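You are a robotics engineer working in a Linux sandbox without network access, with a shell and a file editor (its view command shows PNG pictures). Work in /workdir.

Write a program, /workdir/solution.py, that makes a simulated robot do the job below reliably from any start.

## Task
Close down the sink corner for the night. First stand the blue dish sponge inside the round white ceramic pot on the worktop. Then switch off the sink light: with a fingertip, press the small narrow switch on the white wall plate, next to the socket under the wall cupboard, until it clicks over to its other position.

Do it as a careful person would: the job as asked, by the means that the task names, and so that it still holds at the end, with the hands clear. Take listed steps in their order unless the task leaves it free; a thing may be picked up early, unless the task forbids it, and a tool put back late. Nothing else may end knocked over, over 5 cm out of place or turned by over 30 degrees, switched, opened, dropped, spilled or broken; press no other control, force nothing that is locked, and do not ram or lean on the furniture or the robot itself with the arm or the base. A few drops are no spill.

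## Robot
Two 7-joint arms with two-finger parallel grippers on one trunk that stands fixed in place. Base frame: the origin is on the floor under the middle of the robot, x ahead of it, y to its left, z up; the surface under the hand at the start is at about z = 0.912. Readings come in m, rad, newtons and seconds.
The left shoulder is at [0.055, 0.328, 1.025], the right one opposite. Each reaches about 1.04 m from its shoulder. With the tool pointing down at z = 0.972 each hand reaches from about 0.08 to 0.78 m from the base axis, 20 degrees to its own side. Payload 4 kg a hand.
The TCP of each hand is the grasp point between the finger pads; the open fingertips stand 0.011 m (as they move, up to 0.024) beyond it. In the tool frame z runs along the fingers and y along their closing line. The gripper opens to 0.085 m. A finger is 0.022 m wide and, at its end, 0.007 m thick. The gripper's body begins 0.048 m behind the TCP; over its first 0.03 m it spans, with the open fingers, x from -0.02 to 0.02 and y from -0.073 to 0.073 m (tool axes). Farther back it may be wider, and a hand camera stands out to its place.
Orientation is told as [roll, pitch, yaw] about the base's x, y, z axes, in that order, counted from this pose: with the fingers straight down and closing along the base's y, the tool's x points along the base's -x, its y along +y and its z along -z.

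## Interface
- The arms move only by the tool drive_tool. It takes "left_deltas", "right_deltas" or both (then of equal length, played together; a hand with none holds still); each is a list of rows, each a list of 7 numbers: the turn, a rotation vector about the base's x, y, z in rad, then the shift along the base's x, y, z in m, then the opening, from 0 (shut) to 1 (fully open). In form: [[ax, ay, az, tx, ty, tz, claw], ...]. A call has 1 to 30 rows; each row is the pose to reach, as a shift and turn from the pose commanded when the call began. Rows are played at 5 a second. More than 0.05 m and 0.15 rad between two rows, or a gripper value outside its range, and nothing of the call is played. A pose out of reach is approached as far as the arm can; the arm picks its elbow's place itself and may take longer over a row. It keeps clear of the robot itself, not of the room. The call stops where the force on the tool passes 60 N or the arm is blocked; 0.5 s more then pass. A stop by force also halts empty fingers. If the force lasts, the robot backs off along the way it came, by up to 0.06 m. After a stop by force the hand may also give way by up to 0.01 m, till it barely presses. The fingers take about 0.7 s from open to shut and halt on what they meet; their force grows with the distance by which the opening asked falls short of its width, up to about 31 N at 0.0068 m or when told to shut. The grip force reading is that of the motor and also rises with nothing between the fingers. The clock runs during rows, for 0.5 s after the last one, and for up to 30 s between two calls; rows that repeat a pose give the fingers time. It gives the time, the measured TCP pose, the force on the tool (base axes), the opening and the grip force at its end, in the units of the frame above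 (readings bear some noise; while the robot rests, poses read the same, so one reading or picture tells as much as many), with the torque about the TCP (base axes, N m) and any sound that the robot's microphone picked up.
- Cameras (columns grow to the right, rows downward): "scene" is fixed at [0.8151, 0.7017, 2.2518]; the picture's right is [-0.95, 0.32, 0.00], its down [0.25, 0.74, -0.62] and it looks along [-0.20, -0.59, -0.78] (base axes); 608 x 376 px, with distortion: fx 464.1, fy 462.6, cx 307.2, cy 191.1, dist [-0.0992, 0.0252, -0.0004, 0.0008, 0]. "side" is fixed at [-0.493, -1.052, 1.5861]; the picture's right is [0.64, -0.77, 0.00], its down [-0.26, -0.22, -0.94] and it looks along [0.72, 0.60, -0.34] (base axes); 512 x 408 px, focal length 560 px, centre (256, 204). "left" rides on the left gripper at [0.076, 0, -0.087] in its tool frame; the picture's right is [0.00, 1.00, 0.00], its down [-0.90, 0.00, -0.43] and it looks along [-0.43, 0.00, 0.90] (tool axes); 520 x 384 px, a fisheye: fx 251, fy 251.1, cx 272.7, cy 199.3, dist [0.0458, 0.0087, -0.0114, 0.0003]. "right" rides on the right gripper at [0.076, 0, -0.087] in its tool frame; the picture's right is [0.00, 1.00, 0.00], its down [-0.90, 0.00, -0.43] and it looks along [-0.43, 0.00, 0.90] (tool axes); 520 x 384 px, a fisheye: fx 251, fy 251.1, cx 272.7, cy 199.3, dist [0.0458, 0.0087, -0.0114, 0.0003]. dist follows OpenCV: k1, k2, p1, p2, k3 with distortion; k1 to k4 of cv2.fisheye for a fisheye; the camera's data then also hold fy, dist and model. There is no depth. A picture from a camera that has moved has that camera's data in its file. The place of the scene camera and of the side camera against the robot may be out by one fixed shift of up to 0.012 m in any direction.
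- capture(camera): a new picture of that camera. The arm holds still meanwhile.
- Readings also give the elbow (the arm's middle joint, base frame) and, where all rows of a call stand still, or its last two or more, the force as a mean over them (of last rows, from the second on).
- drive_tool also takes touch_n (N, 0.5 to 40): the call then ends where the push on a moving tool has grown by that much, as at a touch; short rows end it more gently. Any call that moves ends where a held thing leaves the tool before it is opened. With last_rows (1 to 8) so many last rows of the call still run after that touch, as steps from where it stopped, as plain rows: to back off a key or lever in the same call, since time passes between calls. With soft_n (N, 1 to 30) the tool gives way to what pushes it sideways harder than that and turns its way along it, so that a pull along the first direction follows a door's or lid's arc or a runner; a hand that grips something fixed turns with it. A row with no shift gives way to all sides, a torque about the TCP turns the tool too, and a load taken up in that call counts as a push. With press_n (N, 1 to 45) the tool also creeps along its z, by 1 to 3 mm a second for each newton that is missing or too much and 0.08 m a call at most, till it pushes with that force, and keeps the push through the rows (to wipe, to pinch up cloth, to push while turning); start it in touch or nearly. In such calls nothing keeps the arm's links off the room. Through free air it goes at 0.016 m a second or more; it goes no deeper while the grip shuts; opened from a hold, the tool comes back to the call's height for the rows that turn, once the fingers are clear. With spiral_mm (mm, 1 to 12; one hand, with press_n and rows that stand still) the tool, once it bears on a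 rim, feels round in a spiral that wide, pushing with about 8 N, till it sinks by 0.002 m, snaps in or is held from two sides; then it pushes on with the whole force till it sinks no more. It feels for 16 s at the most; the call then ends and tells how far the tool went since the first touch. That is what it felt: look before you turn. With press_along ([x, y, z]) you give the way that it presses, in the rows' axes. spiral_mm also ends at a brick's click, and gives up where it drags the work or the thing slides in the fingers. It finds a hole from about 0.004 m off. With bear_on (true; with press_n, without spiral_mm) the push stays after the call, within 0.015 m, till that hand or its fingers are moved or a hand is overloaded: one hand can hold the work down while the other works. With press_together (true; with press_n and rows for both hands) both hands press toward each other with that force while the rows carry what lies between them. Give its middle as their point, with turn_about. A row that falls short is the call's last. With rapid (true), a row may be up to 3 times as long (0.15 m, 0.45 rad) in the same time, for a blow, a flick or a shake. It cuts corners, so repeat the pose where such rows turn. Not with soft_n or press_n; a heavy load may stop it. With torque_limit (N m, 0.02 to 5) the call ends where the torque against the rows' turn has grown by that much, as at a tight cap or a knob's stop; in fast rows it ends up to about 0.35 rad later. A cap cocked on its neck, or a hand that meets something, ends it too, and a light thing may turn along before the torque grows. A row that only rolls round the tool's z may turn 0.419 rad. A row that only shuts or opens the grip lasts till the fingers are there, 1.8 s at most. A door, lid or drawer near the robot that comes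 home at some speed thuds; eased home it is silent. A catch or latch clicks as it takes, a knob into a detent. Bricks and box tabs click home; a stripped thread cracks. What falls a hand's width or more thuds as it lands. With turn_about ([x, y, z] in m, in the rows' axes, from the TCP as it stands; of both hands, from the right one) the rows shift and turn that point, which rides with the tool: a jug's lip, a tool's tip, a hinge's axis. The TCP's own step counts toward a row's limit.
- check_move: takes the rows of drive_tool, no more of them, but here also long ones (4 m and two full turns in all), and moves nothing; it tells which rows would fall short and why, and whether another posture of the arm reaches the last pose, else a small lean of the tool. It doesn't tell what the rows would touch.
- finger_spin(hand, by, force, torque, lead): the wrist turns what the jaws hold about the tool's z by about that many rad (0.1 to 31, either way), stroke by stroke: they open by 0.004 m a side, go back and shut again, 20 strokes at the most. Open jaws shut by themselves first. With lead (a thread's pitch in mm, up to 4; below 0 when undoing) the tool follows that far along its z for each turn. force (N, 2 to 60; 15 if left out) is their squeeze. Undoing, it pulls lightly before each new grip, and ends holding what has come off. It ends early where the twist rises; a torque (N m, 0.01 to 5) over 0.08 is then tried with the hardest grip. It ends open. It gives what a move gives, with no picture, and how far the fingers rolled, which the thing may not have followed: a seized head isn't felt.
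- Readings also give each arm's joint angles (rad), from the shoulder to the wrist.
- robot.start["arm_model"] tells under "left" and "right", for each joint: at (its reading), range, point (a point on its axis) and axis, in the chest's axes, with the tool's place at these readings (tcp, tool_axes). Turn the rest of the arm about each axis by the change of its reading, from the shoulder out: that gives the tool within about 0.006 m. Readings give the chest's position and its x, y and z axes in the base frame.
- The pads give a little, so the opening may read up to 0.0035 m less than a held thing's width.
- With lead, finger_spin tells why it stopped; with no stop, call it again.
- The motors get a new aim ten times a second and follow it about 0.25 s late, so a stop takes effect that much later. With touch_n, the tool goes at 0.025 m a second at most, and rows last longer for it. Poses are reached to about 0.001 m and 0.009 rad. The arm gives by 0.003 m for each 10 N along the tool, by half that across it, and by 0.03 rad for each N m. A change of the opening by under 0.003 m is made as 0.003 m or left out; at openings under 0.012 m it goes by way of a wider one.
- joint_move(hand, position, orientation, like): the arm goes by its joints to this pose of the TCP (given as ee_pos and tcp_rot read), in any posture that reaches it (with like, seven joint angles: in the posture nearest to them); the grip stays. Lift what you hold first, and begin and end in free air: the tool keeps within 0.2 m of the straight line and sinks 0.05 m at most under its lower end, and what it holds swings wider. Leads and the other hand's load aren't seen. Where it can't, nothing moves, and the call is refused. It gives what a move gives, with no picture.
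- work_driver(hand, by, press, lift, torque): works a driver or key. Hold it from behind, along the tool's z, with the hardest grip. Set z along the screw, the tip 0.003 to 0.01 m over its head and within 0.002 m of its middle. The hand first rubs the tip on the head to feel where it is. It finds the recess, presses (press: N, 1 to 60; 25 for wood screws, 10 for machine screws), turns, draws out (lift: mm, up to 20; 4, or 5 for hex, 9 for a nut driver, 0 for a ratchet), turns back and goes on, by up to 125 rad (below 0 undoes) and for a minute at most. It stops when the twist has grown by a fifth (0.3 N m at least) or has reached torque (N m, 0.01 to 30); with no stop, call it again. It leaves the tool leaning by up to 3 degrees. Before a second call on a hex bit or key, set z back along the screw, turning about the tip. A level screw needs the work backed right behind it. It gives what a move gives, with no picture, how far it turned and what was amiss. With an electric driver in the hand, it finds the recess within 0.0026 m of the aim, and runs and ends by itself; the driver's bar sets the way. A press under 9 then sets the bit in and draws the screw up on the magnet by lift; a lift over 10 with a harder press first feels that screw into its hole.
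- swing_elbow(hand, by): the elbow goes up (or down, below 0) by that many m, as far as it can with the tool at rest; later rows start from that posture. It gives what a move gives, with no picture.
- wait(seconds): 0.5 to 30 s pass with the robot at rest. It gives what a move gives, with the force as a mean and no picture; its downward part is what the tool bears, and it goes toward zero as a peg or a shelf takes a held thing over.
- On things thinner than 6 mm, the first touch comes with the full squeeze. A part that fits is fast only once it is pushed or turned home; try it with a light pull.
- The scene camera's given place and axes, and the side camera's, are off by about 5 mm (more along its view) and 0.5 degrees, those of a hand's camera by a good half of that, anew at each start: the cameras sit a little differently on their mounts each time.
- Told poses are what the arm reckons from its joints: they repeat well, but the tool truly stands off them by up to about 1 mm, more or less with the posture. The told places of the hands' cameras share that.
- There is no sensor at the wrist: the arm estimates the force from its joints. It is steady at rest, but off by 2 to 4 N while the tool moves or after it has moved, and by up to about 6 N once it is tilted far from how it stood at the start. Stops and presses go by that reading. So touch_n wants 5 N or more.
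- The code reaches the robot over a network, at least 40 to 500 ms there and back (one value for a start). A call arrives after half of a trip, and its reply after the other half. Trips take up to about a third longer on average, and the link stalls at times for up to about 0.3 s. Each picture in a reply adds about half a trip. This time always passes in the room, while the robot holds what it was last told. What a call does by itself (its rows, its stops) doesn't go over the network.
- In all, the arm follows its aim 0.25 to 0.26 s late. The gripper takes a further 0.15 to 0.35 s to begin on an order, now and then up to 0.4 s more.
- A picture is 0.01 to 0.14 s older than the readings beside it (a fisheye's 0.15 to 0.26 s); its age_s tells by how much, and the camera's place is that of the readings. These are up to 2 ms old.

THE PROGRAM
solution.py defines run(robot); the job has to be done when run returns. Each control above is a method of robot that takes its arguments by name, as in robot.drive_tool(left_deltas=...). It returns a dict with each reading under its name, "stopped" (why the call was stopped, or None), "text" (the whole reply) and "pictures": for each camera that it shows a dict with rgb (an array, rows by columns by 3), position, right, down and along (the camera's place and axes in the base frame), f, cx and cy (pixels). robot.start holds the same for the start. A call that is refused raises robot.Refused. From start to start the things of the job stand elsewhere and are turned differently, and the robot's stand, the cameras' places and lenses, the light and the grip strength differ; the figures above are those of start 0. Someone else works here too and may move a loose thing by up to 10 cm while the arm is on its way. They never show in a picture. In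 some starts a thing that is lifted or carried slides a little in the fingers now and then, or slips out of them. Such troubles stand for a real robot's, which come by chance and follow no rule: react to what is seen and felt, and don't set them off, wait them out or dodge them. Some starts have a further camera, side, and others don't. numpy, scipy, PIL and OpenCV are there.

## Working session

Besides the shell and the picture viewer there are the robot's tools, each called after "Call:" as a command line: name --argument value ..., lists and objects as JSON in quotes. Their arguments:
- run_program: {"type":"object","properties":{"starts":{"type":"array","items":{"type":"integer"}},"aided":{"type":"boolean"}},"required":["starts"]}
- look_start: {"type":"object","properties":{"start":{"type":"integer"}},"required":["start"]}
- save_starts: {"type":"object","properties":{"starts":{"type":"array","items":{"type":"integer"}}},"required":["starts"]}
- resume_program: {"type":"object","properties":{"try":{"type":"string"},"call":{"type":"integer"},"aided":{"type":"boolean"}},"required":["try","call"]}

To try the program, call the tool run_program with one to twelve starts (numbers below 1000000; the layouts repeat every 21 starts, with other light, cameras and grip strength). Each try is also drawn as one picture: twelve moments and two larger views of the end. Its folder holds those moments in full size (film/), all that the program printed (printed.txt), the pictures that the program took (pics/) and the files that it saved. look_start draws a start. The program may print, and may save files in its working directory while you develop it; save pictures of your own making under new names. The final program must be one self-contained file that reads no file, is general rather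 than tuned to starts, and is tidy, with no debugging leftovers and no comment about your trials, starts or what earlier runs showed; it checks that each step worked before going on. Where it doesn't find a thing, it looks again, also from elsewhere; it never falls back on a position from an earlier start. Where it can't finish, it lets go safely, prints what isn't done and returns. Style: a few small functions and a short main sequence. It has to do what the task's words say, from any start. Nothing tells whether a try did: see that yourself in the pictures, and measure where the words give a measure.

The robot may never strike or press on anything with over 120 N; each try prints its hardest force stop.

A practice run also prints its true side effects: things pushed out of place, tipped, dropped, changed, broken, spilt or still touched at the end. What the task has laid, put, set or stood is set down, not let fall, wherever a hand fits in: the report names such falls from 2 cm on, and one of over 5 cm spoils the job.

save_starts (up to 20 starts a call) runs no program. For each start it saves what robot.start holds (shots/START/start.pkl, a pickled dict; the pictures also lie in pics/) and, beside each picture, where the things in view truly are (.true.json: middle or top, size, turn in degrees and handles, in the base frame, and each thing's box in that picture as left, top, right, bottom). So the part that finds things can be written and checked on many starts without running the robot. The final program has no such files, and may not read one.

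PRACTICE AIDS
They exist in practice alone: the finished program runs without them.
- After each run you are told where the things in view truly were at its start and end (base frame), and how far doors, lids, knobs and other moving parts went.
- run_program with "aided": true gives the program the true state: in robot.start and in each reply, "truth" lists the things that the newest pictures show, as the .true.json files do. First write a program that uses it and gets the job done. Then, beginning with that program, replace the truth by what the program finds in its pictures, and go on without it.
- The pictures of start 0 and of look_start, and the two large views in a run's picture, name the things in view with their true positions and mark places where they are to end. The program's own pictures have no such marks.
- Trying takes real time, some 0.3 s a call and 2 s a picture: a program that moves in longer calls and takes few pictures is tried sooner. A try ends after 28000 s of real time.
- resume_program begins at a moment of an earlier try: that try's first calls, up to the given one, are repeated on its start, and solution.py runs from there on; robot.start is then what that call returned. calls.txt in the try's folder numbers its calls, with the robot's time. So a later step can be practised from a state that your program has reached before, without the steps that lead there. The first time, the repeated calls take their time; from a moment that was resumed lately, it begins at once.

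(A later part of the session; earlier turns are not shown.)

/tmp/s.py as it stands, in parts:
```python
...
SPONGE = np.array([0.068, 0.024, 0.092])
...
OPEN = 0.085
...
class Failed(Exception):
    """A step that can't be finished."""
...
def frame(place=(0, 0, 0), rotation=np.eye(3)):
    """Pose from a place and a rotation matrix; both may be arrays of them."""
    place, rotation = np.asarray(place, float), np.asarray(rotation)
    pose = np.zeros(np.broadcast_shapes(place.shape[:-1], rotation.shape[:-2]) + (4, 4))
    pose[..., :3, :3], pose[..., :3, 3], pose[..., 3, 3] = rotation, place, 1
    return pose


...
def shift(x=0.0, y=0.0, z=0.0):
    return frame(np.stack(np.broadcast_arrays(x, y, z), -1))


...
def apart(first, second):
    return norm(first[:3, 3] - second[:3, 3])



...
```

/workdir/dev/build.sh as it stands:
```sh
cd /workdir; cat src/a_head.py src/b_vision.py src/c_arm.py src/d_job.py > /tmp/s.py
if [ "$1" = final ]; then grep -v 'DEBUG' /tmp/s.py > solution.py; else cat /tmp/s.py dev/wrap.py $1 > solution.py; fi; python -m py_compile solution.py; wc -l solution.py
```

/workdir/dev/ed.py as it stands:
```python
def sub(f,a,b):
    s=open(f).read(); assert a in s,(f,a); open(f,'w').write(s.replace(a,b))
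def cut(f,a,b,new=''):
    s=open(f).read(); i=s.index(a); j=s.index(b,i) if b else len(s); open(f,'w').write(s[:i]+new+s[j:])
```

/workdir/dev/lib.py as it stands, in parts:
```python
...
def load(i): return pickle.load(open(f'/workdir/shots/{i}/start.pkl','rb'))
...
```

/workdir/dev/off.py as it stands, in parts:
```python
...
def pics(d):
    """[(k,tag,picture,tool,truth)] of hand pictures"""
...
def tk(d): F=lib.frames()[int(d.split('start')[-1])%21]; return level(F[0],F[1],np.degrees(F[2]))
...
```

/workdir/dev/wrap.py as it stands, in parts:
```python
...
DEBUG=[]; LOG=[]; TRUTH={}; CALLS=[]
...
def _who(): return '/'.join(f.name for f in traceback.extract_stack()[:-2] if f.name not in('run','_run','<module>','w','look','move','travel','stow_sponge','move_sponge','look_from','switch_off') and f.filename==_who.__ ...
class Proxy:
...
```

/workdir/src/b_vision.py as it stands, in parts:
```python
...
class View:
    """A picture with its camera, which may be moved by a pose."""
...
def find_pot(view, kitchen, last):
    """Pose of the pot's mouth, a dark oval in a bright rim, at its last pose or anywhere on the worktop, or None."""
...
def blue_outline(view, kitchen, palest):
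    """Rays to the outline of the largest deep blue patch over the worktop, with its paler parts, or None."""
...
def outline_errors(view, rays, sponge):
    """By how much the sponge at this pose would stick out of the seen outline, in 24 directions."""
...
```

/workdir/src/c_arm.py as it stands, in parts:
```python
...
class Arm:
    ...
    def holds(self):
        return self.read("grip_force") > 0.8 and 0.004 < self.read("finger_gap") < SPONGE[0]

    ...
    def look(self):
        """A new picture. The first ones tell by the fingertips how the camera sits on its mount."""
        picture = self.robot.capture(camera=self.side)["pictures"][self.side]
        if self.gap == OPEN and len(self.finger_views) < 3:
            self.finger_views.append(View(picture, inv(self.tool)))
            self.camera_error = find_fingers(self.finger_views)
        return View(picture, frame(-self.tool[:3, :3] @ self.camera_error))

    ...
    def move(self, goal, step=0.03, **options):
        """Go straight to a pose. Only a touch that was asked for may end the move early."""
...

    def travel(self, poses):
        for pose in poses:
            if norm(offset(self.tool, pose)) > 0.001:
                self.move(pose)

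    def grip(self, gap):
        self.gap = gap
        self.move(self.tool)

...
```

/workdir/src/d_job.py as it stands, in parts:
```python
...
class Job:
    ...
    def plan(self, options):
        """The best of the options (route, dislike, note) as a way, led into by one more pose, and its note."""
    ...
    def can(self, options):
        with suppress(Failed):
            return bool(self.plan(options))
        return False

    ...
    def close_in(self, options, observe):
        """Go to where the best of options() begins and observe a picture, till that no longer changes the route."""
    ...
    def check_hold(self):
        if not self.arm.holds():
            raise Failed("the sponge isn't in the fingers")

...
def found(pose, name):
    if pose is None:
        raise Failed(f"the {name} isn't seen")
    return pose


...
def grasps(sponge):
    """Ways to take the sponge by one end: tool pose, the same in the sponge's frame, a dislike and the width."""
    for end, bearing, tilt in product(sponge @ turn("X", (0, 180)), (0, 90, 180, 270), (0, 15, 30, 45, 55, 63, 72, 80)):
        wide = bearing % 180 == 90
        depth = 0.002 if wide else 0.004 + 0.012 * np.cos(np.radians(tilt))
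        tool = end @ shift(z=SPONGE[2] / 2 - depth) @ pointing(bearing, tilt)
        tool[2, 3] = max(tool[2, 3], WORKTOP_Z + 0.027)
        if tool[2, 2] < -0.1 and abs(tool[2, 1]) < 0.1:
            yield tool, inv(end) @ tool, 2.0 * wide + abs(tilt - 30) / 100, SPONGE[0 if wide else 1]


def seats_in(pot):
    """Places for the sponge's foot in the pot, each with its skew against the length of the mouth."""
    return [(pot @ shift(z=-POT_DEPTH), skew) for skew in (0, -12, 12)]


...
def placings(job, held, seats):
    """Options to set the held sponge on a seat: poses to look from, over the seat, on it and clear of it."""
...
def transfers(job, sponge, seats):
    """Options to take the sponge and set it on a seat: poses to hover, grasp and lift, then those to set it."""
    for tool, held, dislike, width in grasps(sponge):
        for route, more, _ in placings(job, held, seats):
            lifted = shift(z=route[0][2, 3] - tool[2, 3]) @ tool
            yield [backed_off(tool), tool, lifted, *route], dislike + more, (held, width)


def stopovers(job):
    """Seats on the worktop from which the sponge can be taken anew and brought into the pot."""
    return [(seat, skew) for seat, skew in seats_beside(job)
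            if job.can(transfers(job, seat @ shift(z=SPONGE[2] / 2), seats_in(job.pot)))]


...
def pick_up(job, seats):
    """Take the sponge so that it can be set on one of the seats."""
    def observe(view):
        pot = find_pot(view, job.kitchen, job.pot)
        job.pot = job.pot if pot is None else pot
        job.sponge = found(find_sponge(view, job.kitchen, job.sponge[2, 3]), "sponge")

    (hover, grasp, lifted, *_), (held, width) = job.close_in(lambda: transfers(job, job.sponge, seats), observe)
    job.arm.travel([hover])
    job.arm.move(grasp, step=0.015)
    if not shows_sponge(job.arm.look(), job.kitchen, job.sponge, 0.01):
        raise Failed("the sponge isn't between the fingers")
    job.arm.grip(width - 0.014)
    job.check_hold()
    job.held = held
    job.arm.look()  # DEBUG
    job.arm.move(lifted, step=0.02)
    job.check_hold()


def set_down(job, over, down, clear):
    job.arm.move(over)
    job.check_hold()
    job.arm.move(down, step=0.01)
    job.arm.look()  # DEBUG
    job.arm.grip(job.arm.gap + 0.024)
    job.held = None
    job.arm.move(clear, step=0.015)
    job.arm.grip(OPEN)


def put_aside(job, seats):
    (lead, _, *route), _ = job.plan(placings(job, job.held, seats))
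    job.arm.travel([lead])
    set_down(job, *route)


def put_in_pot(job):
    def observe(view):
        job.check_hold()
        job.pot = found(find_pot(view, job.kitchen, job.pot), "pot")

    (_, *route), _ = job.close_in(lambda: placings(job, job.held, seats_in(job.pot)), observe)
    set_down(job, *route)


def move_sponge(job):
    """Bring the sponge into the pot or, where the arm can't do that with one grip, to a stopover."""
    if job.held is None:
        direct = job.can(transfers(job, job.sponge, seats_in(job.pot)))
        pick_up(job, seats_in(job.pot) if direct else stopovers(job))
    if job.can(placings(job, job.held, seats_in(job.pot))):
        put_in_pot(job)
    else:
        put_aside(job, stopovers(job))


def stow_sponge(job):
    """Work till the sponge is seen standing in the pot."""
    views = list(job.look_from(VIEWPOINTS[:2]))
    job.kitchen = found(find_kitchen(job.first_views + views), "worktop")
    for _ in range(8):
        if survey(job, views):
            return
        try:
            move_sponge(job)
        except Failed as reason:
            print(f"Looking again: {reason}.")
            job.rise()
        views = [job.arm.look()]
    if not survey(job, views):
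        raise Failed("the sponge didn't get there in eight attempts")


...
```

Call:
run_program --starts '[1003,2017,3331,4480,15207,26118,37009,48555,159001,260770,471234,982345]'

```text
start 1003: the program ran to its end; ended at 92 s after 39 calls; force stops 0; side effects: none; picture: runs/010_start1003/film.png
truly, at the start (base frame, m): dish sponge middle [0.493, -0.045, 0.958]; sponge pot top [0.623, -0.101, 0.948], turned 168.0 degrees; sink light switch middle [0.884, -0.055, 1.197], turned to 25.0 degrees (shut -25.0, open 25.0); burner grate middle [0.409, -0.462, 0.931], turned -88.0 degrees; front left burner knob middle [0.25, -0.442, 0.832], turned to 0.0 degrees (shut 0.0, open 160.0); kettle lid middle [0.682, -0.488, 1.083], turned -80.0 degrees; stove kettle middle [0.679, -0.474, 1.058], turned -80.0 degrees; right tip-out tray middle [0.273, 0.297, 0.774], turned to -0.0 degrees (shut 0.0, open 42.0); rear left burner knob middle [0.252, -0.537, 0.832], turned to 0.0 degrees (shut 0.0, open 160.0); burner grate middle [0.679, -0.474, 0.931], turned -88.0 degrees; sponge pot middle [0.623, -0.101, 0.964], turned 168.0 degrees; faucet spout middle [0.659, 0.646, 1.171], turned to 0.0 degrees (shut -10.0, open 85.0); top kitchen drawer middle [0.46, -0.113, 0.764], slid to 0.0 (shut 0.0, open 0.36)
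truly, at the end (base frame, m): dish sponge middle [0.624, -0.1, 0.994]; sponge pot top [0.623, -0.101, 0.948], turned 168.0 degrees; sink light switch middle [0.884, -0.055, 1.188], turned to -25.0 degrees (shut -25.0, open 25.0); sponge pot middle [0.623, -0.101, 0.964], turned 168.0 degrees; kettle lid middle [0.682, -0.488, 1.083], turned -80.0 degrees; stove kettle middle [0.679, -0.474, 1.058], turned -80.0 degrees
truly, parts that move: sink light switch turns from -25 (shut) to 25 (open) degrees: 25 at the start, -25 to 25 on the way, -25 at the end; front left burner knob turns from 0 (shut) to 160 (open) degrees: 0 at the start, 0 to 0 on the way, 0 at the end; right tip-out tray turns from 0 (shut) to 42 (open) degrees: -0 at the start, -0 to -0 on the way, -0 at the end; rear left burner knob turns from 0 (shut) to 160 (open) degrees: 0 at the start, 0 to 0 on the way, 0 at the end; faucet spout turns from -10 (shut) to 85 (open) degrees: 0 at the start, 0 to 0 on the way, 0 at the end; top kitchen drawer slides from 0 (shut) to 360 (open) mm: 0 at the start, 0 to 0 on the way, 0 at the end; second kitchen drawer slides from 0 (shut) to 360 (open) mm: 0 at the start, 0 to 0 on the way, 0 at the end
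Done: the sponge stands in the pot and the switch has clicked over.

start 2017: the program ran to its end; ended at 81 s after 40 calls; force stops 0; side effects: none; picture: runs/010_start2017/film.png
truly, at the start (base frame, m): dish sponge middle [0.387, 0.079, 0.958]; sponge pot top [0.65, 0.008, 0.948], turned 52.0 degrees; sink light switch middle [0.967, 0.129, 1.197], turned to 25.0 degrees (shut -25.0, open 25.0); burner grate middle [0.478, -0.26, 0.931], turned -90.0 degrees; rear left burner knob middle [0.319, -0.33, 0.832], turned to 0.0 degrees (shut 0.0, open 160.0); front left burner knob middle [0.32, -0.235, 0.832], turned to 0.0 degrees (shut 0.0, open 160.0); oven knob middle [0.318, -0.469, 0.832], turned to 0.0 degrees (shut 0.0, open 270.0); kettle lid middle [0.75, -0.297, 1.083], turned -82.0 degrees; right tip-out tray middle [0.369, 0.503, 0.774], turned to -0.0 degrees (shut 0.0, open 42.0); stove kettle middle [0.748, -0.282, 1.058], turned -82.0 degrees; burner grate middle [0.474, -0.68, 0.931], turned -90.0 degrees; rear right burner knob middle [0.317, -0.608, 0.832], turned to 0.0 degrees (shut 0.0, open 160.0); burner grate middle [0.748, -0.282, 0.931], turned -90.0 degrees
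truly, at the end (base frame, m): dish sponge middle [0.653, 0.004, 0.994]; sink light switch middle [0.967, 0.129, 1.188], turned to -25.0 degrees (shut -25.0, open 25.0); sponge pot middle [0.65, 0.008, 0.964], turned 52.0 degrees; rear right burner knob middle [0.317, -0.608, 0.832], turned to 0.0 degrees (shut 0.0, open 160.0); front right burner knob middle [0.316, -0.703, 0.832], turned to 0.0 degrees (shut 0.0, open 160.0); oven knob middle [0.318, -0.469, 0.832], turned to 0.0 degrees (shut 0.0, open 270.0); burner grate middle [0.474, -0.68, 0.931], turned -90.0 degrees; kettle lid middle [0.75, -0.297, 1.083], turned -82.0 degrees; stove kettle middle [0.748, -0.282, 1.058], turned -82.0 degrees
truly, parts that move: sink light switch turns from -25 (shut) to 25 (open) degrees: 25 at the start, -25 to 25 on the way, -25 at the end; rear left burner knob turns from 0 (shut) to 160 (open) degrees: 0 at the start, 0 to 0 on the way, 0 at the end; front left burner knob turns from 0 (shut) to 160 (open) degrees: 0 at the start, 0 to 0 on the way, 0 at the end; oven knob turns from 0 (shut) to 270 (open) degrees: 0 at the start, 0 to 0 on the way, 0 at the end; right tip-out tray turns from 0 (shut) to 42 (open) degrees: -0 at the start, -0 to -0 on the way, -0 at the end; rear right burner knob turns from 0 (shut) to 160 (open) degrees: 0 at the start, 0 to 0 on the way, 0 at the end; front right burner knob turns from 0 (shut) to 160 (open) degrees: 0 at the start, 0 to 0 on the way, 0 at the end; top kitchen drawer slides from 0 (shut) to 360 (open) mm: 0 at the start, 0 to 0 on the way, 0 at the end
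Done: the sponge stands in the pot and the switch has clicked over.

start 3331: the program ran to its end; ended at 96 s after 42 calls; force stops 0; side effects: none; picture: runs/010_start3331/film.png
truly, at the start (base frame, m): dish sponge middle [0.585, -0.172, 0.958]; sponge pot top [0.964, -0.117, 0.948], turned -139.0 degrees; sink light switch middle [1.041, -0.079, 1.197], turned to 25.0 degrees (shut -25.0, open 25.0); burner grate middle [0.568, -0.488, 0.931], turned -88.0 degrees; front left burner knob middle [0.409, -0.469, 0.832], turned to 0.0 degrees (shut 0.0, open 160.0); right tip-out tray middle [0.428, 0.27, 0.774], turned to -0.0 degrees (shut 0.0, open 42.0); rear left burner knob middle [0.412, -0.564, 0.832], turned to 0.0 degrees (shut 0.0, open 160.0); kettle lid middle [0.841, -0.513, 1.083], turned -80.0 degrees; stove kettle middle [0.839, -0.499, 1.058], turned -80.0 degrees; burner grate middle [0.839, -0.499, 0.931], turned -88.0 degrees; top kitchen drawer middle [0.617, -0.138, 0.764], slid to 0.0 (shut 0.0, open 0.36)
truly, at the end (base frame, m): dish sponge middle [0.966, -0.115, 0.994]; sponge pot top [0.964, -0.117, 0.948], turned -139.0 degrees; sink light switch middle [1.041, -0.079, 1.188], turned to -25.0 degrees (shut -25.0, open 25.0); sponge pot middle [0.964, -0.117, 0.964], turned -139.0 degrees; kettle lid middle [0.841, -0.513, 1.083], turned -80.0 degrees; stove kettle middle [0.839, -0.499, 1.058], turned -80.0 degrees
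truly, parts that move: sink light switch turns from -25 (shut) to 25 (open) degrees: 25 at the start, -25 to 25 on the way, -25 at the end; front left burner knob turns from 0 (shut) to 160 (open) degrees: 0 at the start, 0 to 0 on the way, 0 at the end; right tip-out tray turns from 0 (shut) to 42 (open) degrees: -0 at the start, -0 to -0 on the way, -0 at the end; rear left burner knob turns from 0 (shut) to 160 (open) degrees: 0 at the start, 0 to 0 on the way, 0 at the end; top kitchen drawer slides from 0 (shut) to 360 (open) mm: 0 at the start, 0 to 0 on the way, 0 at the end; second kitchen drawer slides from 0 (shut) to 360 (open) mm: 0 at the start, 0 to 0 on the way, 0 at the end
Done: the sponge stands in the pot and the switch has clicked over.

start 4480: the program ran to its end; ended at 79 s after 37 calls; force stops 0; side effects: none; picture: runs/010_start4480/film.png
truly, at the start (base frame, m): dish sponge middle [0.213, -0.63, 0.958]; sponge pot top [0.712, -0.473, 0.948], turned 95.0 degrees; paper towel roll middle [0.386, 0.592, 1.051], turned -90.0 degrees; faucet spout middle [0.6, 0.145, 1.171], turned to 0.0 degrees (shut -10.0, open 85.0); dish soap pump middle [0.723, 0.273, 1.17], slid to -0.0 (shut 0.0, open 0.016); dish soap bottle middle [0.734, 0.273, 1.03], turned -90.0 degrees; dishwasher tablet middle [0.617, 0.564, 0.919], turned -66.0 degrees; left tip-out tray middle [0.203, 0.284, 0.774], turned to -0.0 degrees (shut 0.0, open 42.0); sponge pot middle [0.712, -0.473, 0.964], turned 95.0 degrees; right tip-out tray middle [0.206, -0.196, 0.774], turned to -0.0 degrees (shut 0.0, open 42.0); dishwasher tablet middle [0.629, 0.609, 0.919], turned -78.0 degrees
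truly, at the end (base frame, m): dish sponge middle [0.713, -0.471, 0.994]; sponge pot top [0.712, -0.473, 0.948], turned 95.0 degrees; sink light switch middle [0.809, -0.561, 1.188], turned to -25.0 degrees (shut -25.0, open 25.0); sponge pot middle [0.712, -0.473, 0.964], turned 95.0 degrees; paper towel roll middle [0.386, 0.592, 1.051], turned -90.0 degrees; faucet spout middle [0.6, 0.145, 1.171], turned to 0.0 degrees (shut -10.0, open 85.0); dish soap pump middle [0.723, 0.273, 1.17], slid to -0.0 (shut 0.0, open 0.016); dish soap bottle middle [0.734, 0.273, 1.03], turned -90.0 degrees; dishwasher tablet middle [0.617, 0.564, 0.919], turned -66.0 degrees; left tip-out tray middle [0.203, 0.284, 0.774], turned to -0.0 degrees (shut 0.0, open 42.0); dishwasher tablet middle [0.629, 0.609, 0.919], turned -78.0 degrees
truly, parts that move: faucet spout turns from -10 (shut) to 85 (open) degrees: 0 at the start, 0 to 0 on the way, 0 at the end; dish soap pump slides from 0 (shut) to 16 (open) mm: -0 at the start, -0 to -0 on the way, -0 at the end; left tip-out tray turns from 0 (shut) to 42 (open) degrees: -0 at the start, -0 to -0 on the way, -0 at the end; right tip-out tray turns from 0 (shut) to 42 (open) degrees: -0 at the start, -0 to -0 on the way, -0 at the end; top kitchen drawer slides from 0 (shut) to 360 (open) mm: 0 at the start, 0 to 0 on the way, 0 at the end; sink light switch turns from -25 (shut) to 25 (open) degrees: 25 at the start, -25 to 25 on the way, -25 at the end; rear left burner knob turns from 0 (shut) to 160 (open) degrees: 0 at the start, 0 to 0 on the way, 0 at the end; second kitchen drawer slides from 0 (shut) to 360 (open) mm: 0 at the start, 0 to 0 on the way, 0 at the end
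Done: the sponge stands in the pot and the switch has clicked over.

start 15207: the program ran to its end; ended at 85 s after 38 calls; force stops 0; side effects: none; picture: runs/010_start15207/film.png
truly, at the start (base frame, m): dish sponge middle [0.474, -0.668, 0.958]; sponge pot top [0.539, -0.403, 0.948], turned 15.0 degrees; sink light switch middle [0.936, -0.467, 1.197], turned to 25.0 degrees (shut -25.0, open 25.0); paper towel roll middle [0.38, 0.645, 1.051], turned -85.0 degrees; faucet spout middle [0.671, 0.22, 1.171], turned to 0.0 degrees (shut -10.0, open 85.0); left tip-out tray middle [0.265, 0.327, 0.774], turned to -0.0 degrees (shut 0.0, open 42.0); front left burner knob middle [0.326, -0.89, 0.832], turned to 0.0 degrees (shut 0.0, open 160.0); dish soap pump middle [0.784, 0.358, 1.17], slid to -0.0 (shut 0.0, open 0.016); dish soap bottle middle [0.794, 0.359, 1.03], turned -85.0 degrees; burner grate middle [0.486, -0.901, 0.931], turned -85.0 degrees
truly, at the end (base frame, m): dish sponge middle [0.54, -0.402, 0.994]; sponge pot top [0.539, -0.403, 0.948], turned 15.0 degrees; sink light switch middle [0.936, -0.467, 1.188], turned to -25.0 degrees (shut -25.0, open 25.0); paper towel roll middle [0.38, 0.645, 1.051], turned -85.0 degrees; faucet spout middle [0.671, 0.22, 1.171], turned to 0.0 degrees (shut -10.0, open 85.0); sponge pot middle [0.539, -0.403, 0.964], turned 15.0 degrees; left tip-out tray middle [0.265, 0.327, 0.774], turned to -0.0 degrees (shut 0.0, open 42.0); dish soap pump middle [0.784, 0.358, 1.17], slid to -0.0 (shut 0.0, open 0.016); dish soap bottle middle [0.794, 0.359, 1.03], turned -85.0 degrees; kettle lid middle [0.76, -0.912, 1.083], turned -77.0 degrees; stove kettle middle [0.756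, -0.897, 1.058], turned -77.0 degrees
truly, parts that move: sink light switch turns from -25 (shut) to 25 (open) degrees: 25 at the start, -25 to 25 on the way, -25 at the end; faucet spout turns from -10 (shut) to 85 (open) degrees: 0 at the start, 0 to 0 on the way, 0 at the end; left tip-out tray turns from 0 (shut) to 42 (open) degrees: -0 at the start, -0 to -0 on the way, -0 at the end; front left burner knob turns from 0 (shut) to 160 (open) degrees: 0 at the start, 0 to 0 on the way, 0 at the end; dish soap pump slides from 0 (shut) to 16 (open) mm: -0 at the start, -0 to -0 on the way, -0 at the end; right tip-out tray turns from 0 (shut) to 42 (open) degrees: -0 at the start, -0 to -0 on the way, -0 at the end; top kitchen drawer slides from 0 (shut) to 360 (open) mm: 0 at the start, 0 to 0 on the way, 0 at the end; rear left burner knob turns from 0 (shut) to 160 (open) degrees: 0 at the start, 0 to 0 on the way, 0 at the end
Done: the sponge stands in the pot and the switch has clicked over.

start 26118: the program ran to its end; ended at 86 s after 41 calls; force stops 0; side effects: none; picture: runs/010_start26118/film.png
truly, at the start (base frame, m): dish sponge middle [0.595, -0.411, 0.958]; sponge pot middle [0.444, -0.519, 0.964], turned -58.0 degrees; faucet spout middle [0.702, 0.273, 1.171], turned to 0.0 degrees (shut -10.0, open 85.0); left tip-out tray middle [0.294, 0.374, 0.774], turned to -0.0 degrees (shut 0.0, open 42.0); paper towel roll middle [0.415, 0.695, 1.051], turned -84.0 degrees; right tip-out tray middle [0.342, -0.103, 0.774], turned to -0.0 degrees (shut 0.0, open 42.0); top kitchen drawer middle [0.558, -0.498, 0.764], slid to 0.0 (shut 0.0, open 0.36); dish soap pump middle [0.813, 0.412, 1.17], slid to -0.0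 (shut 0.0, open 0.016)
truly, at the end (base frame, m): dish sponge middle [0.444, -0.52, 0.994]; sink light switch middle [0.977, -0.411, 1.188], turned to -25.0 degrees (shut -25.0, open 25.0); faucet spout middle [0.702, 0.273, 1.171], turned to 0.0 degrees (shut -10.0, open 85.0); left tip-out tray middle [0.294, 0.374, 0.774], turned to -0.0 degrees (shut 0.0, open 42.0); paper towel roll middle [0.415, 0.695, 1.051], turned -84.0 degrees; kettle lid middle [0.806, -0.857, 1.083], turned -76.0 degrees; stove kettle middle [0.803, -0.843, 1.058], turned -76.0 degrees; dish soap pump middle [0.813, 0.412, 1.17], slid to -0.0 (shut 0.0, open 0.016)
truly, parts that move: faucet spout turns from -10 (shut) to 85 (open) degrees: 0 at the start, 0 to 0 on the way, 0 at the end; left tip-out tray turns from 0 (shut) to 42 (open) degrees: -0 at the start, -0 to -0 on the way, -0 at the end; right tip-out tray turns from 0 (shut) to 42 (open) degrees: -0 at the start, -0 to -0 on the way, -0 at the end; top kitchen drawer slides from 0 (shut) to 360 (open) mm: 0 at the start, 0 to 0 on the way, 0 at the end; dish soap pump slides from 0 (shut) to 16 (open) mm: -0 at the start, -0 to -0 on the way, -0 at the end; sink light switch turns from -25 (shut) to 25 (open) degrees: 25 at the start, -25 to 25 on the way, -25 at the end; front left burner knob turns from 0 (shut) to 160 (open) degrees: 0 at the start, 0 to 0 on the way, 0 at the end
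Done: the sponge stands in the pot and the switch has clicked over.

start 37009: the program ran to its end; ended at 76 s after 37 calls; force stops 0; side effects: none; picture: runs/010_start37009/film.png
truly, at the start (base frame, m): dish sponge middle [0.213, -0.63, 0.958]; sponge pot top [0.712, -0.473, 0.948], turned 95.0 degrees; sink light switch middle [0.809, -0.561, 1.197], turned to 25.0 degrees (shut -25.0, open 25.0); paper towel roll middle [0.386, 0.592, 1.051], turned -90.0 degrees; faucet spout middle [0.6, 0.145, 1.171], turned to 0.0 degrees (shut -10.0, open 85.0); dish soap pump middle [0.723, 0.273, 1.17], slid to -0.0 (shut 0.0, open 0.016); dish soap bottle middle [0.734, 0.273, 1.03], turned -90.0 degrees; burner grate middle [0.326, -0.957, 0.931], turned -90.0 degrees; dishwasher tablet middle [0.617, 0.564, 0.919], turned -66.0 degrees; left tip-out tray middle [0.203, 0.284, 0.774], turned to -0.0 degrees (shut 0.0, open 42.0); front left burner knob middle [0.167, -0.934, 0.832], turned to 0.0 degrees (shut 0.0, open 160.0); dishwasher tablet middle [0.629, 0.609, 0.919], turned -78.0 degrees; top kitchen drawer middle [0.384, -0.609, 0.764], slid to 0.0 (shut 0.0, open 0.36)
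truly, at the end (base frame, m): dish sponge middle [0.714, -0.471, 0.994]; sponge pot top [0.712, -0.473, 0.948], turned 95.0 degrees; sink light switch middle [0.809, -0.561, 1.188], turned to -25.0 degrees (shut -25.0, open 25.0); sponge pot middle [0.712, -0.473, 0.964], turned 95.0 degrees; paper towel roll middle [0.386, 0.592, 1.051], turned -90.0 degrees; faucet spout middle [0.6, 0.145, 1.171], turned to 0.0 degrees (shut -10.0, open 85.0); dish soap pump middle [0.723, 0.273, 1.17], slid to -0.0 (shut 0.0, open 0.016); dish soap bottle middle [0.734, 0.273, 1.03], turned -90.0 degrees; dishwasher tablet middle [0.617, 0.564, 0.919], turned -66.0 degrees; left tip-out tray middle [0.203, 0.284, 0.774], turned to -0.0 degrees (shut 0.0, open 42.0); dishwasher tablet middle [0.629, 0.609, 0.919], turned -78.0 degrees
truly, parts that move: sink light switch turns from -25 (shut) to 25 (open) degrees: 25 at the start, -25 to 25 on the way, -25 at the end; faucet spout turns from -10 (shut) to 85 (open) degrees: 0 at the start, 0 to 0 on the way, 0 at the end; dish soap pump slides from 0 (shut) to 16 (open) mm: -0 at the start, -0 to -0 on the way, -0 at the end; left tip-out tray turns from 0 (shut) to 42 (open) degrees: -0 at the start, -0 to -0 on the way, -0 at the end; front left burner knob turns from 0 (shut) to 160 (open) degrees: 0 at the start, 0 to 0 on the way, 0 at the end; top kitchen drawer slides from 0 (shut) to 360 (open) mm: 0 at the start, 0 to 0 on the way, 0 at the end; right tip-out tray turns from 0 (shut) to 42 (open) degrees: -0 at the start, -0 to -0 on the way, -0 at the end; second kitchen drawer slides from 0 (shut) to 360 (open) mm: 0 at the start, 0 to 0 on the way, 0 at the end
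Done: the sponge stands in the pot and the switch has clicked over.

start 48555: the program ran to its end; ended at 92 s after 39 calls; force stops 0; side effects: none; picture: runs/010_start48555/film.png
truly, at the start (base frame, m): dish sponge middle [0.474, -0.668, 0.958]; sink light switch middle [0.936, -0.467, 1.197], turned to 25.0 degrees (shut -25.0, open 25.0); paper towel roll middle [0.38, 0.645, 1.051], turned -85.0 degrees; faucet spout middle [0.671, 0.22, 1.171], turned to 0.0 degrees (shut -10.0, open 85.0); left tip-out tray middle [0.265, 0.327, 0.774], turned to -0.0 degrees (shut 0.0, open 42.0); front left burner knob middle [0.326, -0.89, 0.832], turned to 0.0 degrees (shut 0.0, open 160.0); dish soap pump middle [0.784, 0.358, 1.17], slid to -0.0 (shut 0.0, open 0.016); dish soap bottle middle [0.794, 0.359, 1.03], turned -85.0 degrees; burner grate middle [0.486, -0.901, 0.931], turned -85.0 degrees
truly, at the end (base frame, m): dish sponge middle [0.541, -0.402, 0.994]; sink light switch middle [0.936, -0.467, 1.188], turned to -25.0 degrees (shut -25.0, open 25.0); paper towel roll middle [0.38, 0.645, 1.051], turned -85.0 degrees; faucet spout middle [0.671, 0.22, 1.171], turned to 0.0 degrees (shut -10.0, open 85.0); sponge pot middle [0.539, -0.403, 0.964], turned 15.0 degrees; dish soap pump middle [0.784, 0.358, 1.17], slid to -0.0 (shut 0.0, open 0.016); dish soap bottle middle [0.794, 0.359, 1.03], turned -85.0 degrees; kettle lid middle [0.76, -0.912, 1.083], turned -77.0 degrees
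truly, parts that move: sink light switch turns from -25 (shut) to 25 (open) degrees: 25 at the start, -25 to 25 on the way, -25 at the end; faucet spout turns from -10 (shut) to 85 (open) degrees: 0 at the start, 0 to 0 on the way, 0 at the end; left tip-out tray turns from 0 (shut) to 42 (open) degrees: -0 at the start, -0 to -0 on the way, -0 at the end; front left burner knob turns from 0 (shut) to 160 (open) degrees: 0 at the start, 0 to 0 on the way, 0 at the end; dish soap pump slides from 0 (shut) to 16 (open) mm: -0 at the start, -0 to -0 on the way, -0 at the end; right tip-out tray turns from 0 (shut) to 42 (open) degrees: -0 at the start, -0 to -0 on the way, -0 at the end; top kitchen drawer slides from 0 (shut) to 360 (open) mm: 0 at the start, 0 to 0 on the way, 0 at the end
Done: the sponge stands in the pot and the switch has clicked over.

start 159001: the program ran to its end; ended at 88 s after 39 calls; force stops 0; side effects: none; picture: runs/010_start159001/film.png
truly, at the start (base frame, m): dish sponge middle [0.609, -0.519, 0.958]; sponge pot top [0.541, -0.301, 0.948], turned 119.0 degrees; sink light switch middle [0.988, -0.417, 1.197], turned to 25.0 degrees (shut -25.0, open 25.0); left tip-out tray middle [0.368, 0.418, 0.774], turned to -0.0 degrees (shut 0.0, open 42.0); front left burner knob middle [0.352, -0.8, 0.832], turned to 0.0 degrees (shut 0.0, open 160.0); faucet spout middle [0.767, 0.286, 1.171], turned to 0.0 degrees (shut -10.0, open 85.0); rear left burner knob middle [0.354, -0.895, 0.832], turned to 0.0 degrees (shut 0.0, open 160.0); burner grate middle [0.511, -0.821, 0.931], turned -89.0 degrees
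truly, at the end (base frame, m): dish sponge middle [0.546, -0.3, 0.994]; sponge pot top [0.541, -0.301, 0.948], turned 119.0 degrees; sink light switch middle [0.988, -0.417, 1.188], turned to -25.0 degrees (shut -25.0, open 25.0); left tip-out tray middle [0.368, 0.418, 0.774], turned to -0.0 degrees (shut 0.0, open 42.0); faucet spout middle [0.767, 0.286, 1.171], turned to 0.0 degrees (shut -10.0, open 85.0); sponge pot middle [0.541, -0.301, 0.964], turned 119.0 degrees; kettle lid middle [0.784, -0.849, 1.083], turned -81.0 degrees; stove kettle middle [0.781, -0.835, 1.058], turned -81.0 degrees
truly, parts that move: sink light switch turns from -25 (shut) to 25 (open) degrees: 25 at the start, -25 to 25 on the way, -25 at the end; left tip-out tray turns from 0 (shut) to 42 (open) degrees: -0 at the start, -0 to -0 on the way, -0 at the end; front left burner knob turns from 0 (shut) to 160 (open) degrees: 0 at the start, 0 to 0 on the way, 0 at the end; faucet spout turns from -10 (shut) to 85 (open) degrees: 0 at the start, 0 to 0 on the way, 0 at the end; rear left burner knob turns from 0 (shut) to 160 (open) degrees: 0 at the start, 0 to 0 on the way, 0 at the end; top kitchen drawer slides from 0 (shut) to 360 (open) mm: 0 at the start, 0 to 0 on the way, 0 at the end; second kitchen drawer slides from 0 (shut) to 360 (open) mm: 0 at the start, 0 to 0 on the way, 0 at the end; right tip-out tray turns from 0 (shut) to 42 (open) degrees: -0 at the start, -0 to -0 on the way, -0 at the end
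Done: the sponge stands in the pot and the switch has clicked over.

start 260770: the program ran to its end; ended at 95 s after 42 calls; force stops 0; side effects: none; picture: runs/010_start260770/film.png
truly, at the start (base frame, m): dish sponge middle [0.585, -0.172, 0.958]; sponge pot top [0.964, -0.117, 0.948], turned -139.0 degrees; sink light switch middle [1.041, -0.079, 1.197], turned to 25.0 degrees (shut -25.0, open 25.0); burner grate middle [0.568, -0.488, 0.931], turned -88.0 degrees; front left burner knob middle [0.409, -0.469, 0.832], turned to 0.0 degrees (shut 0.0, open 160.0); right tip-out tray middle [0.428, 0.27, 0.774], turned to -0.0 degrees (shut 0.0, open 42.0); rear left burner knob middle [0.412, -0.564, 0.832], turned to 0.0 degrees (shut 0.0, open 160.0)
truly, at the end (base frame, m): dish sponge middle [0.966, -0.117, 0.994]; sponge pot top [0.964, -0.117, 0.948], turned -139.0 degrees; sink light switch middle [1.041, -0.079, 1.188], turned to -25.0 degrees (shut -25.0, open 25.0); sponge pot middle [0.964, -0.117, 0.964], turned -139.0 degrees; stove kettle middle [0.839, -0.499, 1.058], turned -80.0 degrees
truly, parts that move: sink light switch turns from -25 (shut) to 25 (open) degrees: 25 at the start, -25 to 25 on the way, -25 at the end; front left burner knob turns from 0 (shut) to 160 (open) degrees: 0 at the start, 0 to 0 on the way, 0 at the end; right tip-out tray turns from 0 (shut) to 42 (open) degrees: -0 at the start, -0 to -0 on the way, -0 at the end; rear left burner knob turns from 0 (shut) to 160 (open) degrees: 0 at the start, 0 to 0 on the way, 0 at the end; top kitchen drawer slides from 0 (shut) to 360 (open) mm: 0 at the start, 0 to 0 on the way, 0 at the end; second kitchen drawer slides from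 0 (shut) to 360 (open) mm: 0 at the start, 0 to 0 on the way, 0 at the end
Done: the sponge stands in the pot and the switch has clicked over.

start 471234: the program ran to its end; ended at 87 s after 40 calls; force stops 0; side effects: none; picture: runs/010_start471234/film.png
truly, at the start (base frame, m): dish sponge middle [0.595, -0.411, 0.958]; sponge pot middle [0.444, -0.519, 0.964], turned -58.0 degrees; faucet spout middle [0.702, 0.273, 1.171], turned to 0.0 degrees (shut -10.0, open 85.0); left tip-out tray middle [0.294, 0.374, 0.774], turned to -0.0 degrees (shut 0.0, open 42.0); paper towel roll middle [0.415, 0.695, 1.051], turned -84.0 degrees; right tip-out tray middle [0.342, -0.103, 0.774], turned to -0.0 degrees (shut 0.0, open 42.0); top kitchen drawer middle [0.558, -0.498, 0.764], slid to 0.0 (shut 0.0, open 0.36); dish soap pump middle [0.813, 0.412, 1.17], slid to -0.0 (shut 0.0, open 0.016)
truly, at the end (base frame, m): dish sponge middle [0.444, -0.522, 0.994]; sink light switch middle [0.977, -0.411, 1.188], turned to -25.0 degrees (shut -25.0, open 25.0); faucet spout middle [0.702, 0.273, 1.171], turned to 0.0 degrees (shut -10.0, open 85.0); left tip-out tray middle [0.294, 0.374, 0.774], turned to -0.0 degrees (shut 0.0, open 42.0); paper towel roll middle [0.415, 0.695, 1.051], turned -84.0 degrees; kettle lid middle [0.806, -0.857, 1.083], turned -76.0 degrees; stove kettle middle [0.803, -0.843, 1.058], turned -76.0 degrees; dish soap pump middle [0.813, 0.412, 1.17], slid to -0.0 (shut 0.0, open 0.016)
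truly, parts that move: faucet spout turns from -10 (shut) to 85 (open) degrees: 0 at the start, 0 to 0 on the way, 0 at the end; left tip-out tray turns from 0 (shut) to 42 (open) degrees: -0 at the start, -0 to -0 on the way, -0 at the end; right tip-out tray turns from 0 (shut) to 42 (open) degrees: -0 at the start, -0 to -0 on the way, -0 at the end; top kitchen drawer slides from 0 (shut) to 360 (open) mm: 0 at the start, 0 to 0 on the way, 0 at the end; dish soap pump slides from 0 (shut) to 16 (open) mm: -0 at the start, -0 to -0 on the way, -0 at the end; sink light switch turns from -25 (shut) to 25 (open) degrees: 25 at the start, -25 to 25 on the way, -25 at the end; front left burner knob turns from 0 (shut) to 160 (open) degrees: 0 at the start, 0 to 0 on the way, 0 at the end
Done: the sponge stands in the pot and the switch has clicked over.

start 982345: the program ran to its end; ended at 81 s after 38 calls; force stops 0; side effects: none; picture: runs/010_start982345/film.png
truly, at the start (base frame, m): dish sponge middle [0.213, -0.63, 0.958]; sponge pot top [0.712, -0.473, 0.948], turned 95.0 degrees; paper towel roll middle [0.386, 0.592, 1.051], turned -90.0 degrees; faucet spout middle [0.6, 0.145, 1.171], turned to 0.0 degrees (shut -10.0, open 85.0); dish soap pump middle [0.723, 0.273, 1.17], slid to -0.0 (shut 0.0, open 0.016); dish soap bottle middle [0.734, 0.273, 1.03], turned -90.0 degrees; dishwasher tablet middle [0.617, 0.564, 0.919], turned -66.0 degrees; left tip-out tray middle [0.203, 0.284, 0.774], turned to -0.0 degrees (shut 0.0, open 42.0); sponge pot middle [0.712, -0.473, 0.964], turned 95.0 degrees; right tip-out tray middle [0.206, -0.196, 0.774], turned to -0.0 degrees (shut 0.0, open 42.0); dishwasher tablet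 middle [0.629, 0.609, 0.919], turned -78.0 degrees
truly, at the end (base frame, m): dish sponge middle [0.715, -0.473, 0.994]; sponge pot top [0.712, -0.473, 0.948], turned 95.0 degrees; sink light switch middle [0.809, -0.561, 1.188], turned to -25.0 degrees (shut -25.0, open 25.0); sponge pot middle [0.712, -0.473, 0.964], turned 95.0 degrees; paper towel roll middle [0.386, 0.592, 1.051], turned -90.0 degrees; faucet spout middle [0.6, 0.145, 1.171], turned to 0.0 degrees (shut -10.0, open 85.0); dish soap pump middle [0.723, 0.273, 1.17], slid to -0.0 (shut 0.0, open 0.016); dish soap bottle middle [0.734, 0.273, 1.03], turned -90.0 degrees; dishwasher tablet middle [0.617, 0.564, 0.919], turned -66.0 degrees; left tip-out tray middle [0.203, 0.284, 0.774], turned to -0.0 degrees (shut 0.0, open 42.0); dishwasher tablet middle [0.629, 0.609, 0.919], turned -78.0 degrees
truly, parts that move: faucet spout turns from -10 (shut) to 85 (open) degrees: 0 at the start, 0 to 0 on the way, 0 at the end; dish soap pump slides from 0 (shut) to 16 (open) mm: -0 at the start, -0 to -0 on the way, -0 at the end; left tip-out tray turns from 0 (shut) to 42 (open) degrees: -0 at the start, -0 to -0 on the way, -0 at the end; right tip-out tray turns from 0 (shut) to 42 (open) degrees: -0 at the start, -0 to -0 on the way, -0 at the end; top kitchen drawer slides from 0 (shut) to 360 (open) mm: 0 at the start, 0 to 0 on the way, 0 at the end; sink light switch turns from -25 (shut) to 25 (open) degrees: 25 at the start, -25 to 25 on the way, -25 at the end; rear left burner knob turns from 0 (shut) to 160 (open) degrees: 0 at the start, 0 to 0 on the way, 0 at the end; second kitchen drawer slides from 0 (shut) to 360 (open) mm: 0 at the start, 0 to 0 on the way, 0 at the end
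Done: the sponge stands in the pot and the switch has clicked over.
```

```bash
cd /workdir/dev && cat > t10.py <<'E'
from off import *
for d in sorted(glob.glob('/workdir/runs/'+sys.argv[1])):
    P,st=pics(d); K=tk(d); G=[x for x in P if x[1].endswith('pick_up')][-1]; out=d.split('start')[-1]
    ref=None
    for k,tag,p,t,T in [G]+[x for x in P if 'put_in_pot' in x[1]]:
        v=View(p,G[3]@inv(t)); r=blue_outline(v,K,0.5); e=outline_errors(v,r,shift(z=-0.03)@frame(G[3][:3,3]))
        if ref is None: ref=e
        else: out+=f' [{(e-ref).min()*1000:.0f} {(e-ref).max()*1000:.0f}]'
    C=pickle.load(open(d+'/calls.pkl','rb')); s='left' if 'left_deltas' in C[-1][1] else 'right'
    g=[(r[s+'_finger_gap'],r[s+'_grip_force']) for n,kw,r in C if 0.004<r[s+'_finger_gap']<0.068]
    F=max(norm(r[s+'_force']) for n,kw,r in C); nst=sum(1 for n,kw,r in C if n=='drive_tool' and abs(list(kw.values())[0][-1][5]+0.004)<1e-6)
    print(out,'tilt',round(np.degrees(np.arccos(-G[3][2,2]))),g[0][0],[x[1] for x in g],f'F{F:.0f} steps{nst}')
E
python t10.py '0[01][09]_*'
```

```text
57 [-3 -0] [-28 28] tilt 30 0.0133 [10.5, 10.8, 10.5, 10.0, 9.8, 10.7, 0.0, 0.0] F10 steps6
58 [-2 1] [-5 1] tilt 45 0.0129 [11.4, 10.9, 11.3, 10.6, 11.0, 10.9, 0.0, 0.0] F4 steps5
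59 [-1 1] [-3 1] tilt 30 0.0127 [10.2, 10.9, 10.5, 10.7, 10.9, 0.0, 0.1] F5 steps6
60 [-9 1] [-5 1] tilt 63 0.0552 [1.8, 1.4, 2.3, 2.1, 2.0] F8 steps0
61 [-1 2] [-1 2] tilt 15 0.0141 [9.8, 9.0, 10.1, 9.6, 9.5, 0.1, 0.0] F8 steps5
62 [-1 1] [-3 1] tilt 55 0.0549 [1.9, 1.6, 2.2, 1.9, 1.1, 1.6] F9 steps5
64 [-1 2] [-1 1] tilt 45 0.0552 [2.3, 2.2, 2.0, 2.1, 2.0, 2.0] F3 steps5
70 [-1 1] [-17 1] tilt 63 0.0533 [2.0, 1.6, 2.0, 2.2, 1.7] F3 steps0
71 [-2 0] [-1 0] tilt 30 0.0125 [11.6, 11.9, 11.5, 11.8, 12.1, 0.1, 0.0] F8 steps6
73 [-1 0] [-2 1] tilt 30 0.0552 [2.5, 2.2, 2.0, 1.6, 2.3] F6 steps6
75 [-1 3] [-4 4] tilt 63 0.0137 [9.4, 9.4, 9.0, 8.8, 9.1, 0.0, 0.1] F7 steps5
76 [-2 20] [-9 3] tilt 63 0.0119 [11.1, 11.5, 11.4, 11.5, 11.2, 11.4, 0.1, 0.0] F8 steps6
1003 [-4 1] [-37 36] tilt 45 0.0129 [10.8, 10.7, 11.0, 10.9, 11.0, 0.1, 0.0] F6 steps6
15207 [-4 3] [-4 4] tilt 30 0.0125 [11.0, 11.0, 11.2, 11.1, 11.4, 0.1, 0.1] F7 steps5
159001 [-1 1] [-3 0] tilt 30 0.0548 [2.6, 2.0, 2.0, 2.4, 2.4] F6 steps7
2017 [-0 1] [-2 1] tilt 45 0.0534 [2.7, 1.9, 1.7, 1.9, 1.4] F5 steps7
260770 [-4 5] [-5 1] tilt 63 0.0133 [9.4, 10.1, 8.9, 10.2, 9.4, 9.7, 0.0, 0.0] F8 steps6
26118 [-6 2] [-5 0] tilt 30 0.0121 [12.5, 12.1, 12.8, 12.7, 12.3, 12.7, 0.0, 0.0] F6 steps6
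3331 [-1 17] [-6 2] tilt 63 0.0122 [11.0, 11.4, 11.7, 11.0, 11.5, 11.4, 0.2, 0.1] F6 steps6
37009 [-2 1] [-12 1] tilt 63 0.0547 [1.6, 1.1, 1.8, 1.4, 1.8] F5 steps5
4480 [-4 1] [-16 2] tilt 63 0.0548 [2.0, 1.8, 1.4, 2.0, 2.3] F6 steps5
471234 [-2 0] [-5 -1] tilt 30 0.0124 [11.9, 11.5, 11.0, 11.2, 11.7, 11.4, 0.1, 0.1] F5 steps5
48555 [-1 1] [-2 1] tilt 30 0.0121 [12.7, 12.7, 12.4, 12.7, 12.1, 0.1, 0.0] F12 steps6
982345 [-1 0] [-13 1] tilt 63 0.0528 [2.6, 2.0, 2.8, 1.8, 2.1, 2.8] F7 steps5
```

```bash
cd /workdir/dev && python - <<'E'
from ed import *
f='/workdir/src/c_arm.py'
sub(f,'''    def travel(self''','''    def feel_to(self, goal, force, step=0.005):
        """Go slowly towards a pose till the hand meets something. Gives the distance that is left."""
        self.move(goal, step, touch_n=force)
        return apart(self.tool, goal)

    def travel(self''')
sub(f,'> 0.8 and','> 0.7 and')
f='/workdir/src/d_job.py'
sub(f,'''    job.arm.move(grasp, step=0.015)
''','''    if job.arm.feel_to(grasp, 10) > 0.005:
        raise Failed("the hand met something on its way to the sponge")
''')
sub(f,'''    job.arm.grip(width - 0.014)
    job.check_hold()
    job.held = held
''','''    job.arm.grip(0.7 * width_between(held) - 0.007)
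    job.check_hold()
    job.held = held
''')
sub(f,'(held, width) = job.close_in','held = job.close_in')
sub(f,'dislike + more, (held, width)','dislike + more, held')
sub(f,'for tool, held, dislike, width in','for tool, held, dislike in')
sub(f,', SPONGE[0 if wide else 1]\n','''


def width_between(held):
    """The sponge's width between the fingers."""
    return np.abs(held[:3, 1]) @ SPONGE
''')
sub(f,"the same in the sponge's frame, a dislike and the width.","the same in the sponge's frame, and a dislike.")
cut(f,'def set_down','def stow_sponge','''def set_down(job, over, down, clear):
    """Lower the sponge and let go of it. False, with the sponge still held, if it catches well short of its seat."""
    job.arm.move(over)
    job.check_hold()
    if job.arm.feel_to(down, 6) > 0.035:
        job.arm.move(over)
        job.check_hold()
        return False
    job.arm.look()  # DEBUG
    job.arm.grip(width_between(job.held) + 0.01)
    job.held = None
    job.arm.move(clear, step=0.015)
    job.arm.grip(OPEN)
    return True


def put_aside(job, seats):
    (lead, _, *route), _ = job.plan(placings(job, job.held, seats))
    job.arm.travel([lead])
    if not set_down(job, *route):
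        raise Failed("something is in the sponge's way on the worktop")


def put_in_pot(job):
    """Aim at the pot from close by and stand the held sponge in it. False if that can't be done with this grip."""
    def options():
        return placings(job, job.held, seats_in(job.pot))

    def observe(view):
        job.check_hold()
        job.pot = found(find_pot(view, job.kitchen, job.pot), "pot")

    return job.can(options()) and set_down(job, *job.close_in(options, observe)[0][1:])


def move_sponge(job):
    """Bring the sponge into the pot or, where it has to be taken anew for that, to a stopover."""
    if job.held is None:
        direct = job.can(transfers(job, job.sponge, seats_in(job.pot)))
        pick_up(job, seats_in(job.pot) if direct else stopovers(job))
    if not put_in_pot(job):
        put_aside(job, stopovers(job))


''')
sub(f,'''    (lead, _, *route), _ = job.plan(placings(job, job.held, seats))
    job.arm.travel([lead])
    if not set_down(job, *route):''','''    way, _ = job.plan(placings(job, job.held, seats))
    job.arm.travel(way[:2])
    if not set_down(job, *way[2:]):''')
E
cat > fault_slip.py <<'E'

# ---- fault injection: the fingers lose the sponge once, somewhere on the way
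_ga=Proxy.__getattr__; ST={'n':0}
def _ga2(s,n):
    f=_ga(s,n)
    def call(**kw):
        if 'g' not in ST:
            ST['g']=np.random.default_rng(int(s.start['pictures']['scene']['rgb'].sum())); ST['at']=ST['g'].integers(5,26)
        key=next((k for k in kw if k.endswith('deltas')),None)
        if key and 0.05<kw[key][0][6]<0.55 and len(kw[key])>2 and ST['n']<=ST['at']:
            rows=kw[key]; k=ST['at']-ST['n']
            if 'touch_n' in kw: k=0
            ST['n']+=len(rows)
            if k<len(rows):
                ST['n']=999; g=rows[0][6]; kw={key:rows[:k]+[r[:6]+[g+0.42] for r in rows[k:k+(1 if 'touch_n' in kw else 4)]]}
                f(**kw); rep=f(**{key:[[0]*6+[g]]*3}); rep['stopped']='(injected loss)'; print('INJECT loss in',_who(),k,rep[key[:-7]+'_ee_pos']); return rep
        return f(**kw)
    return call
Proxy.__getattr__=_ga2
E
cd .. && bash dev/build.sh dev/fault_slip.py
```

```text
775 solution.py
```

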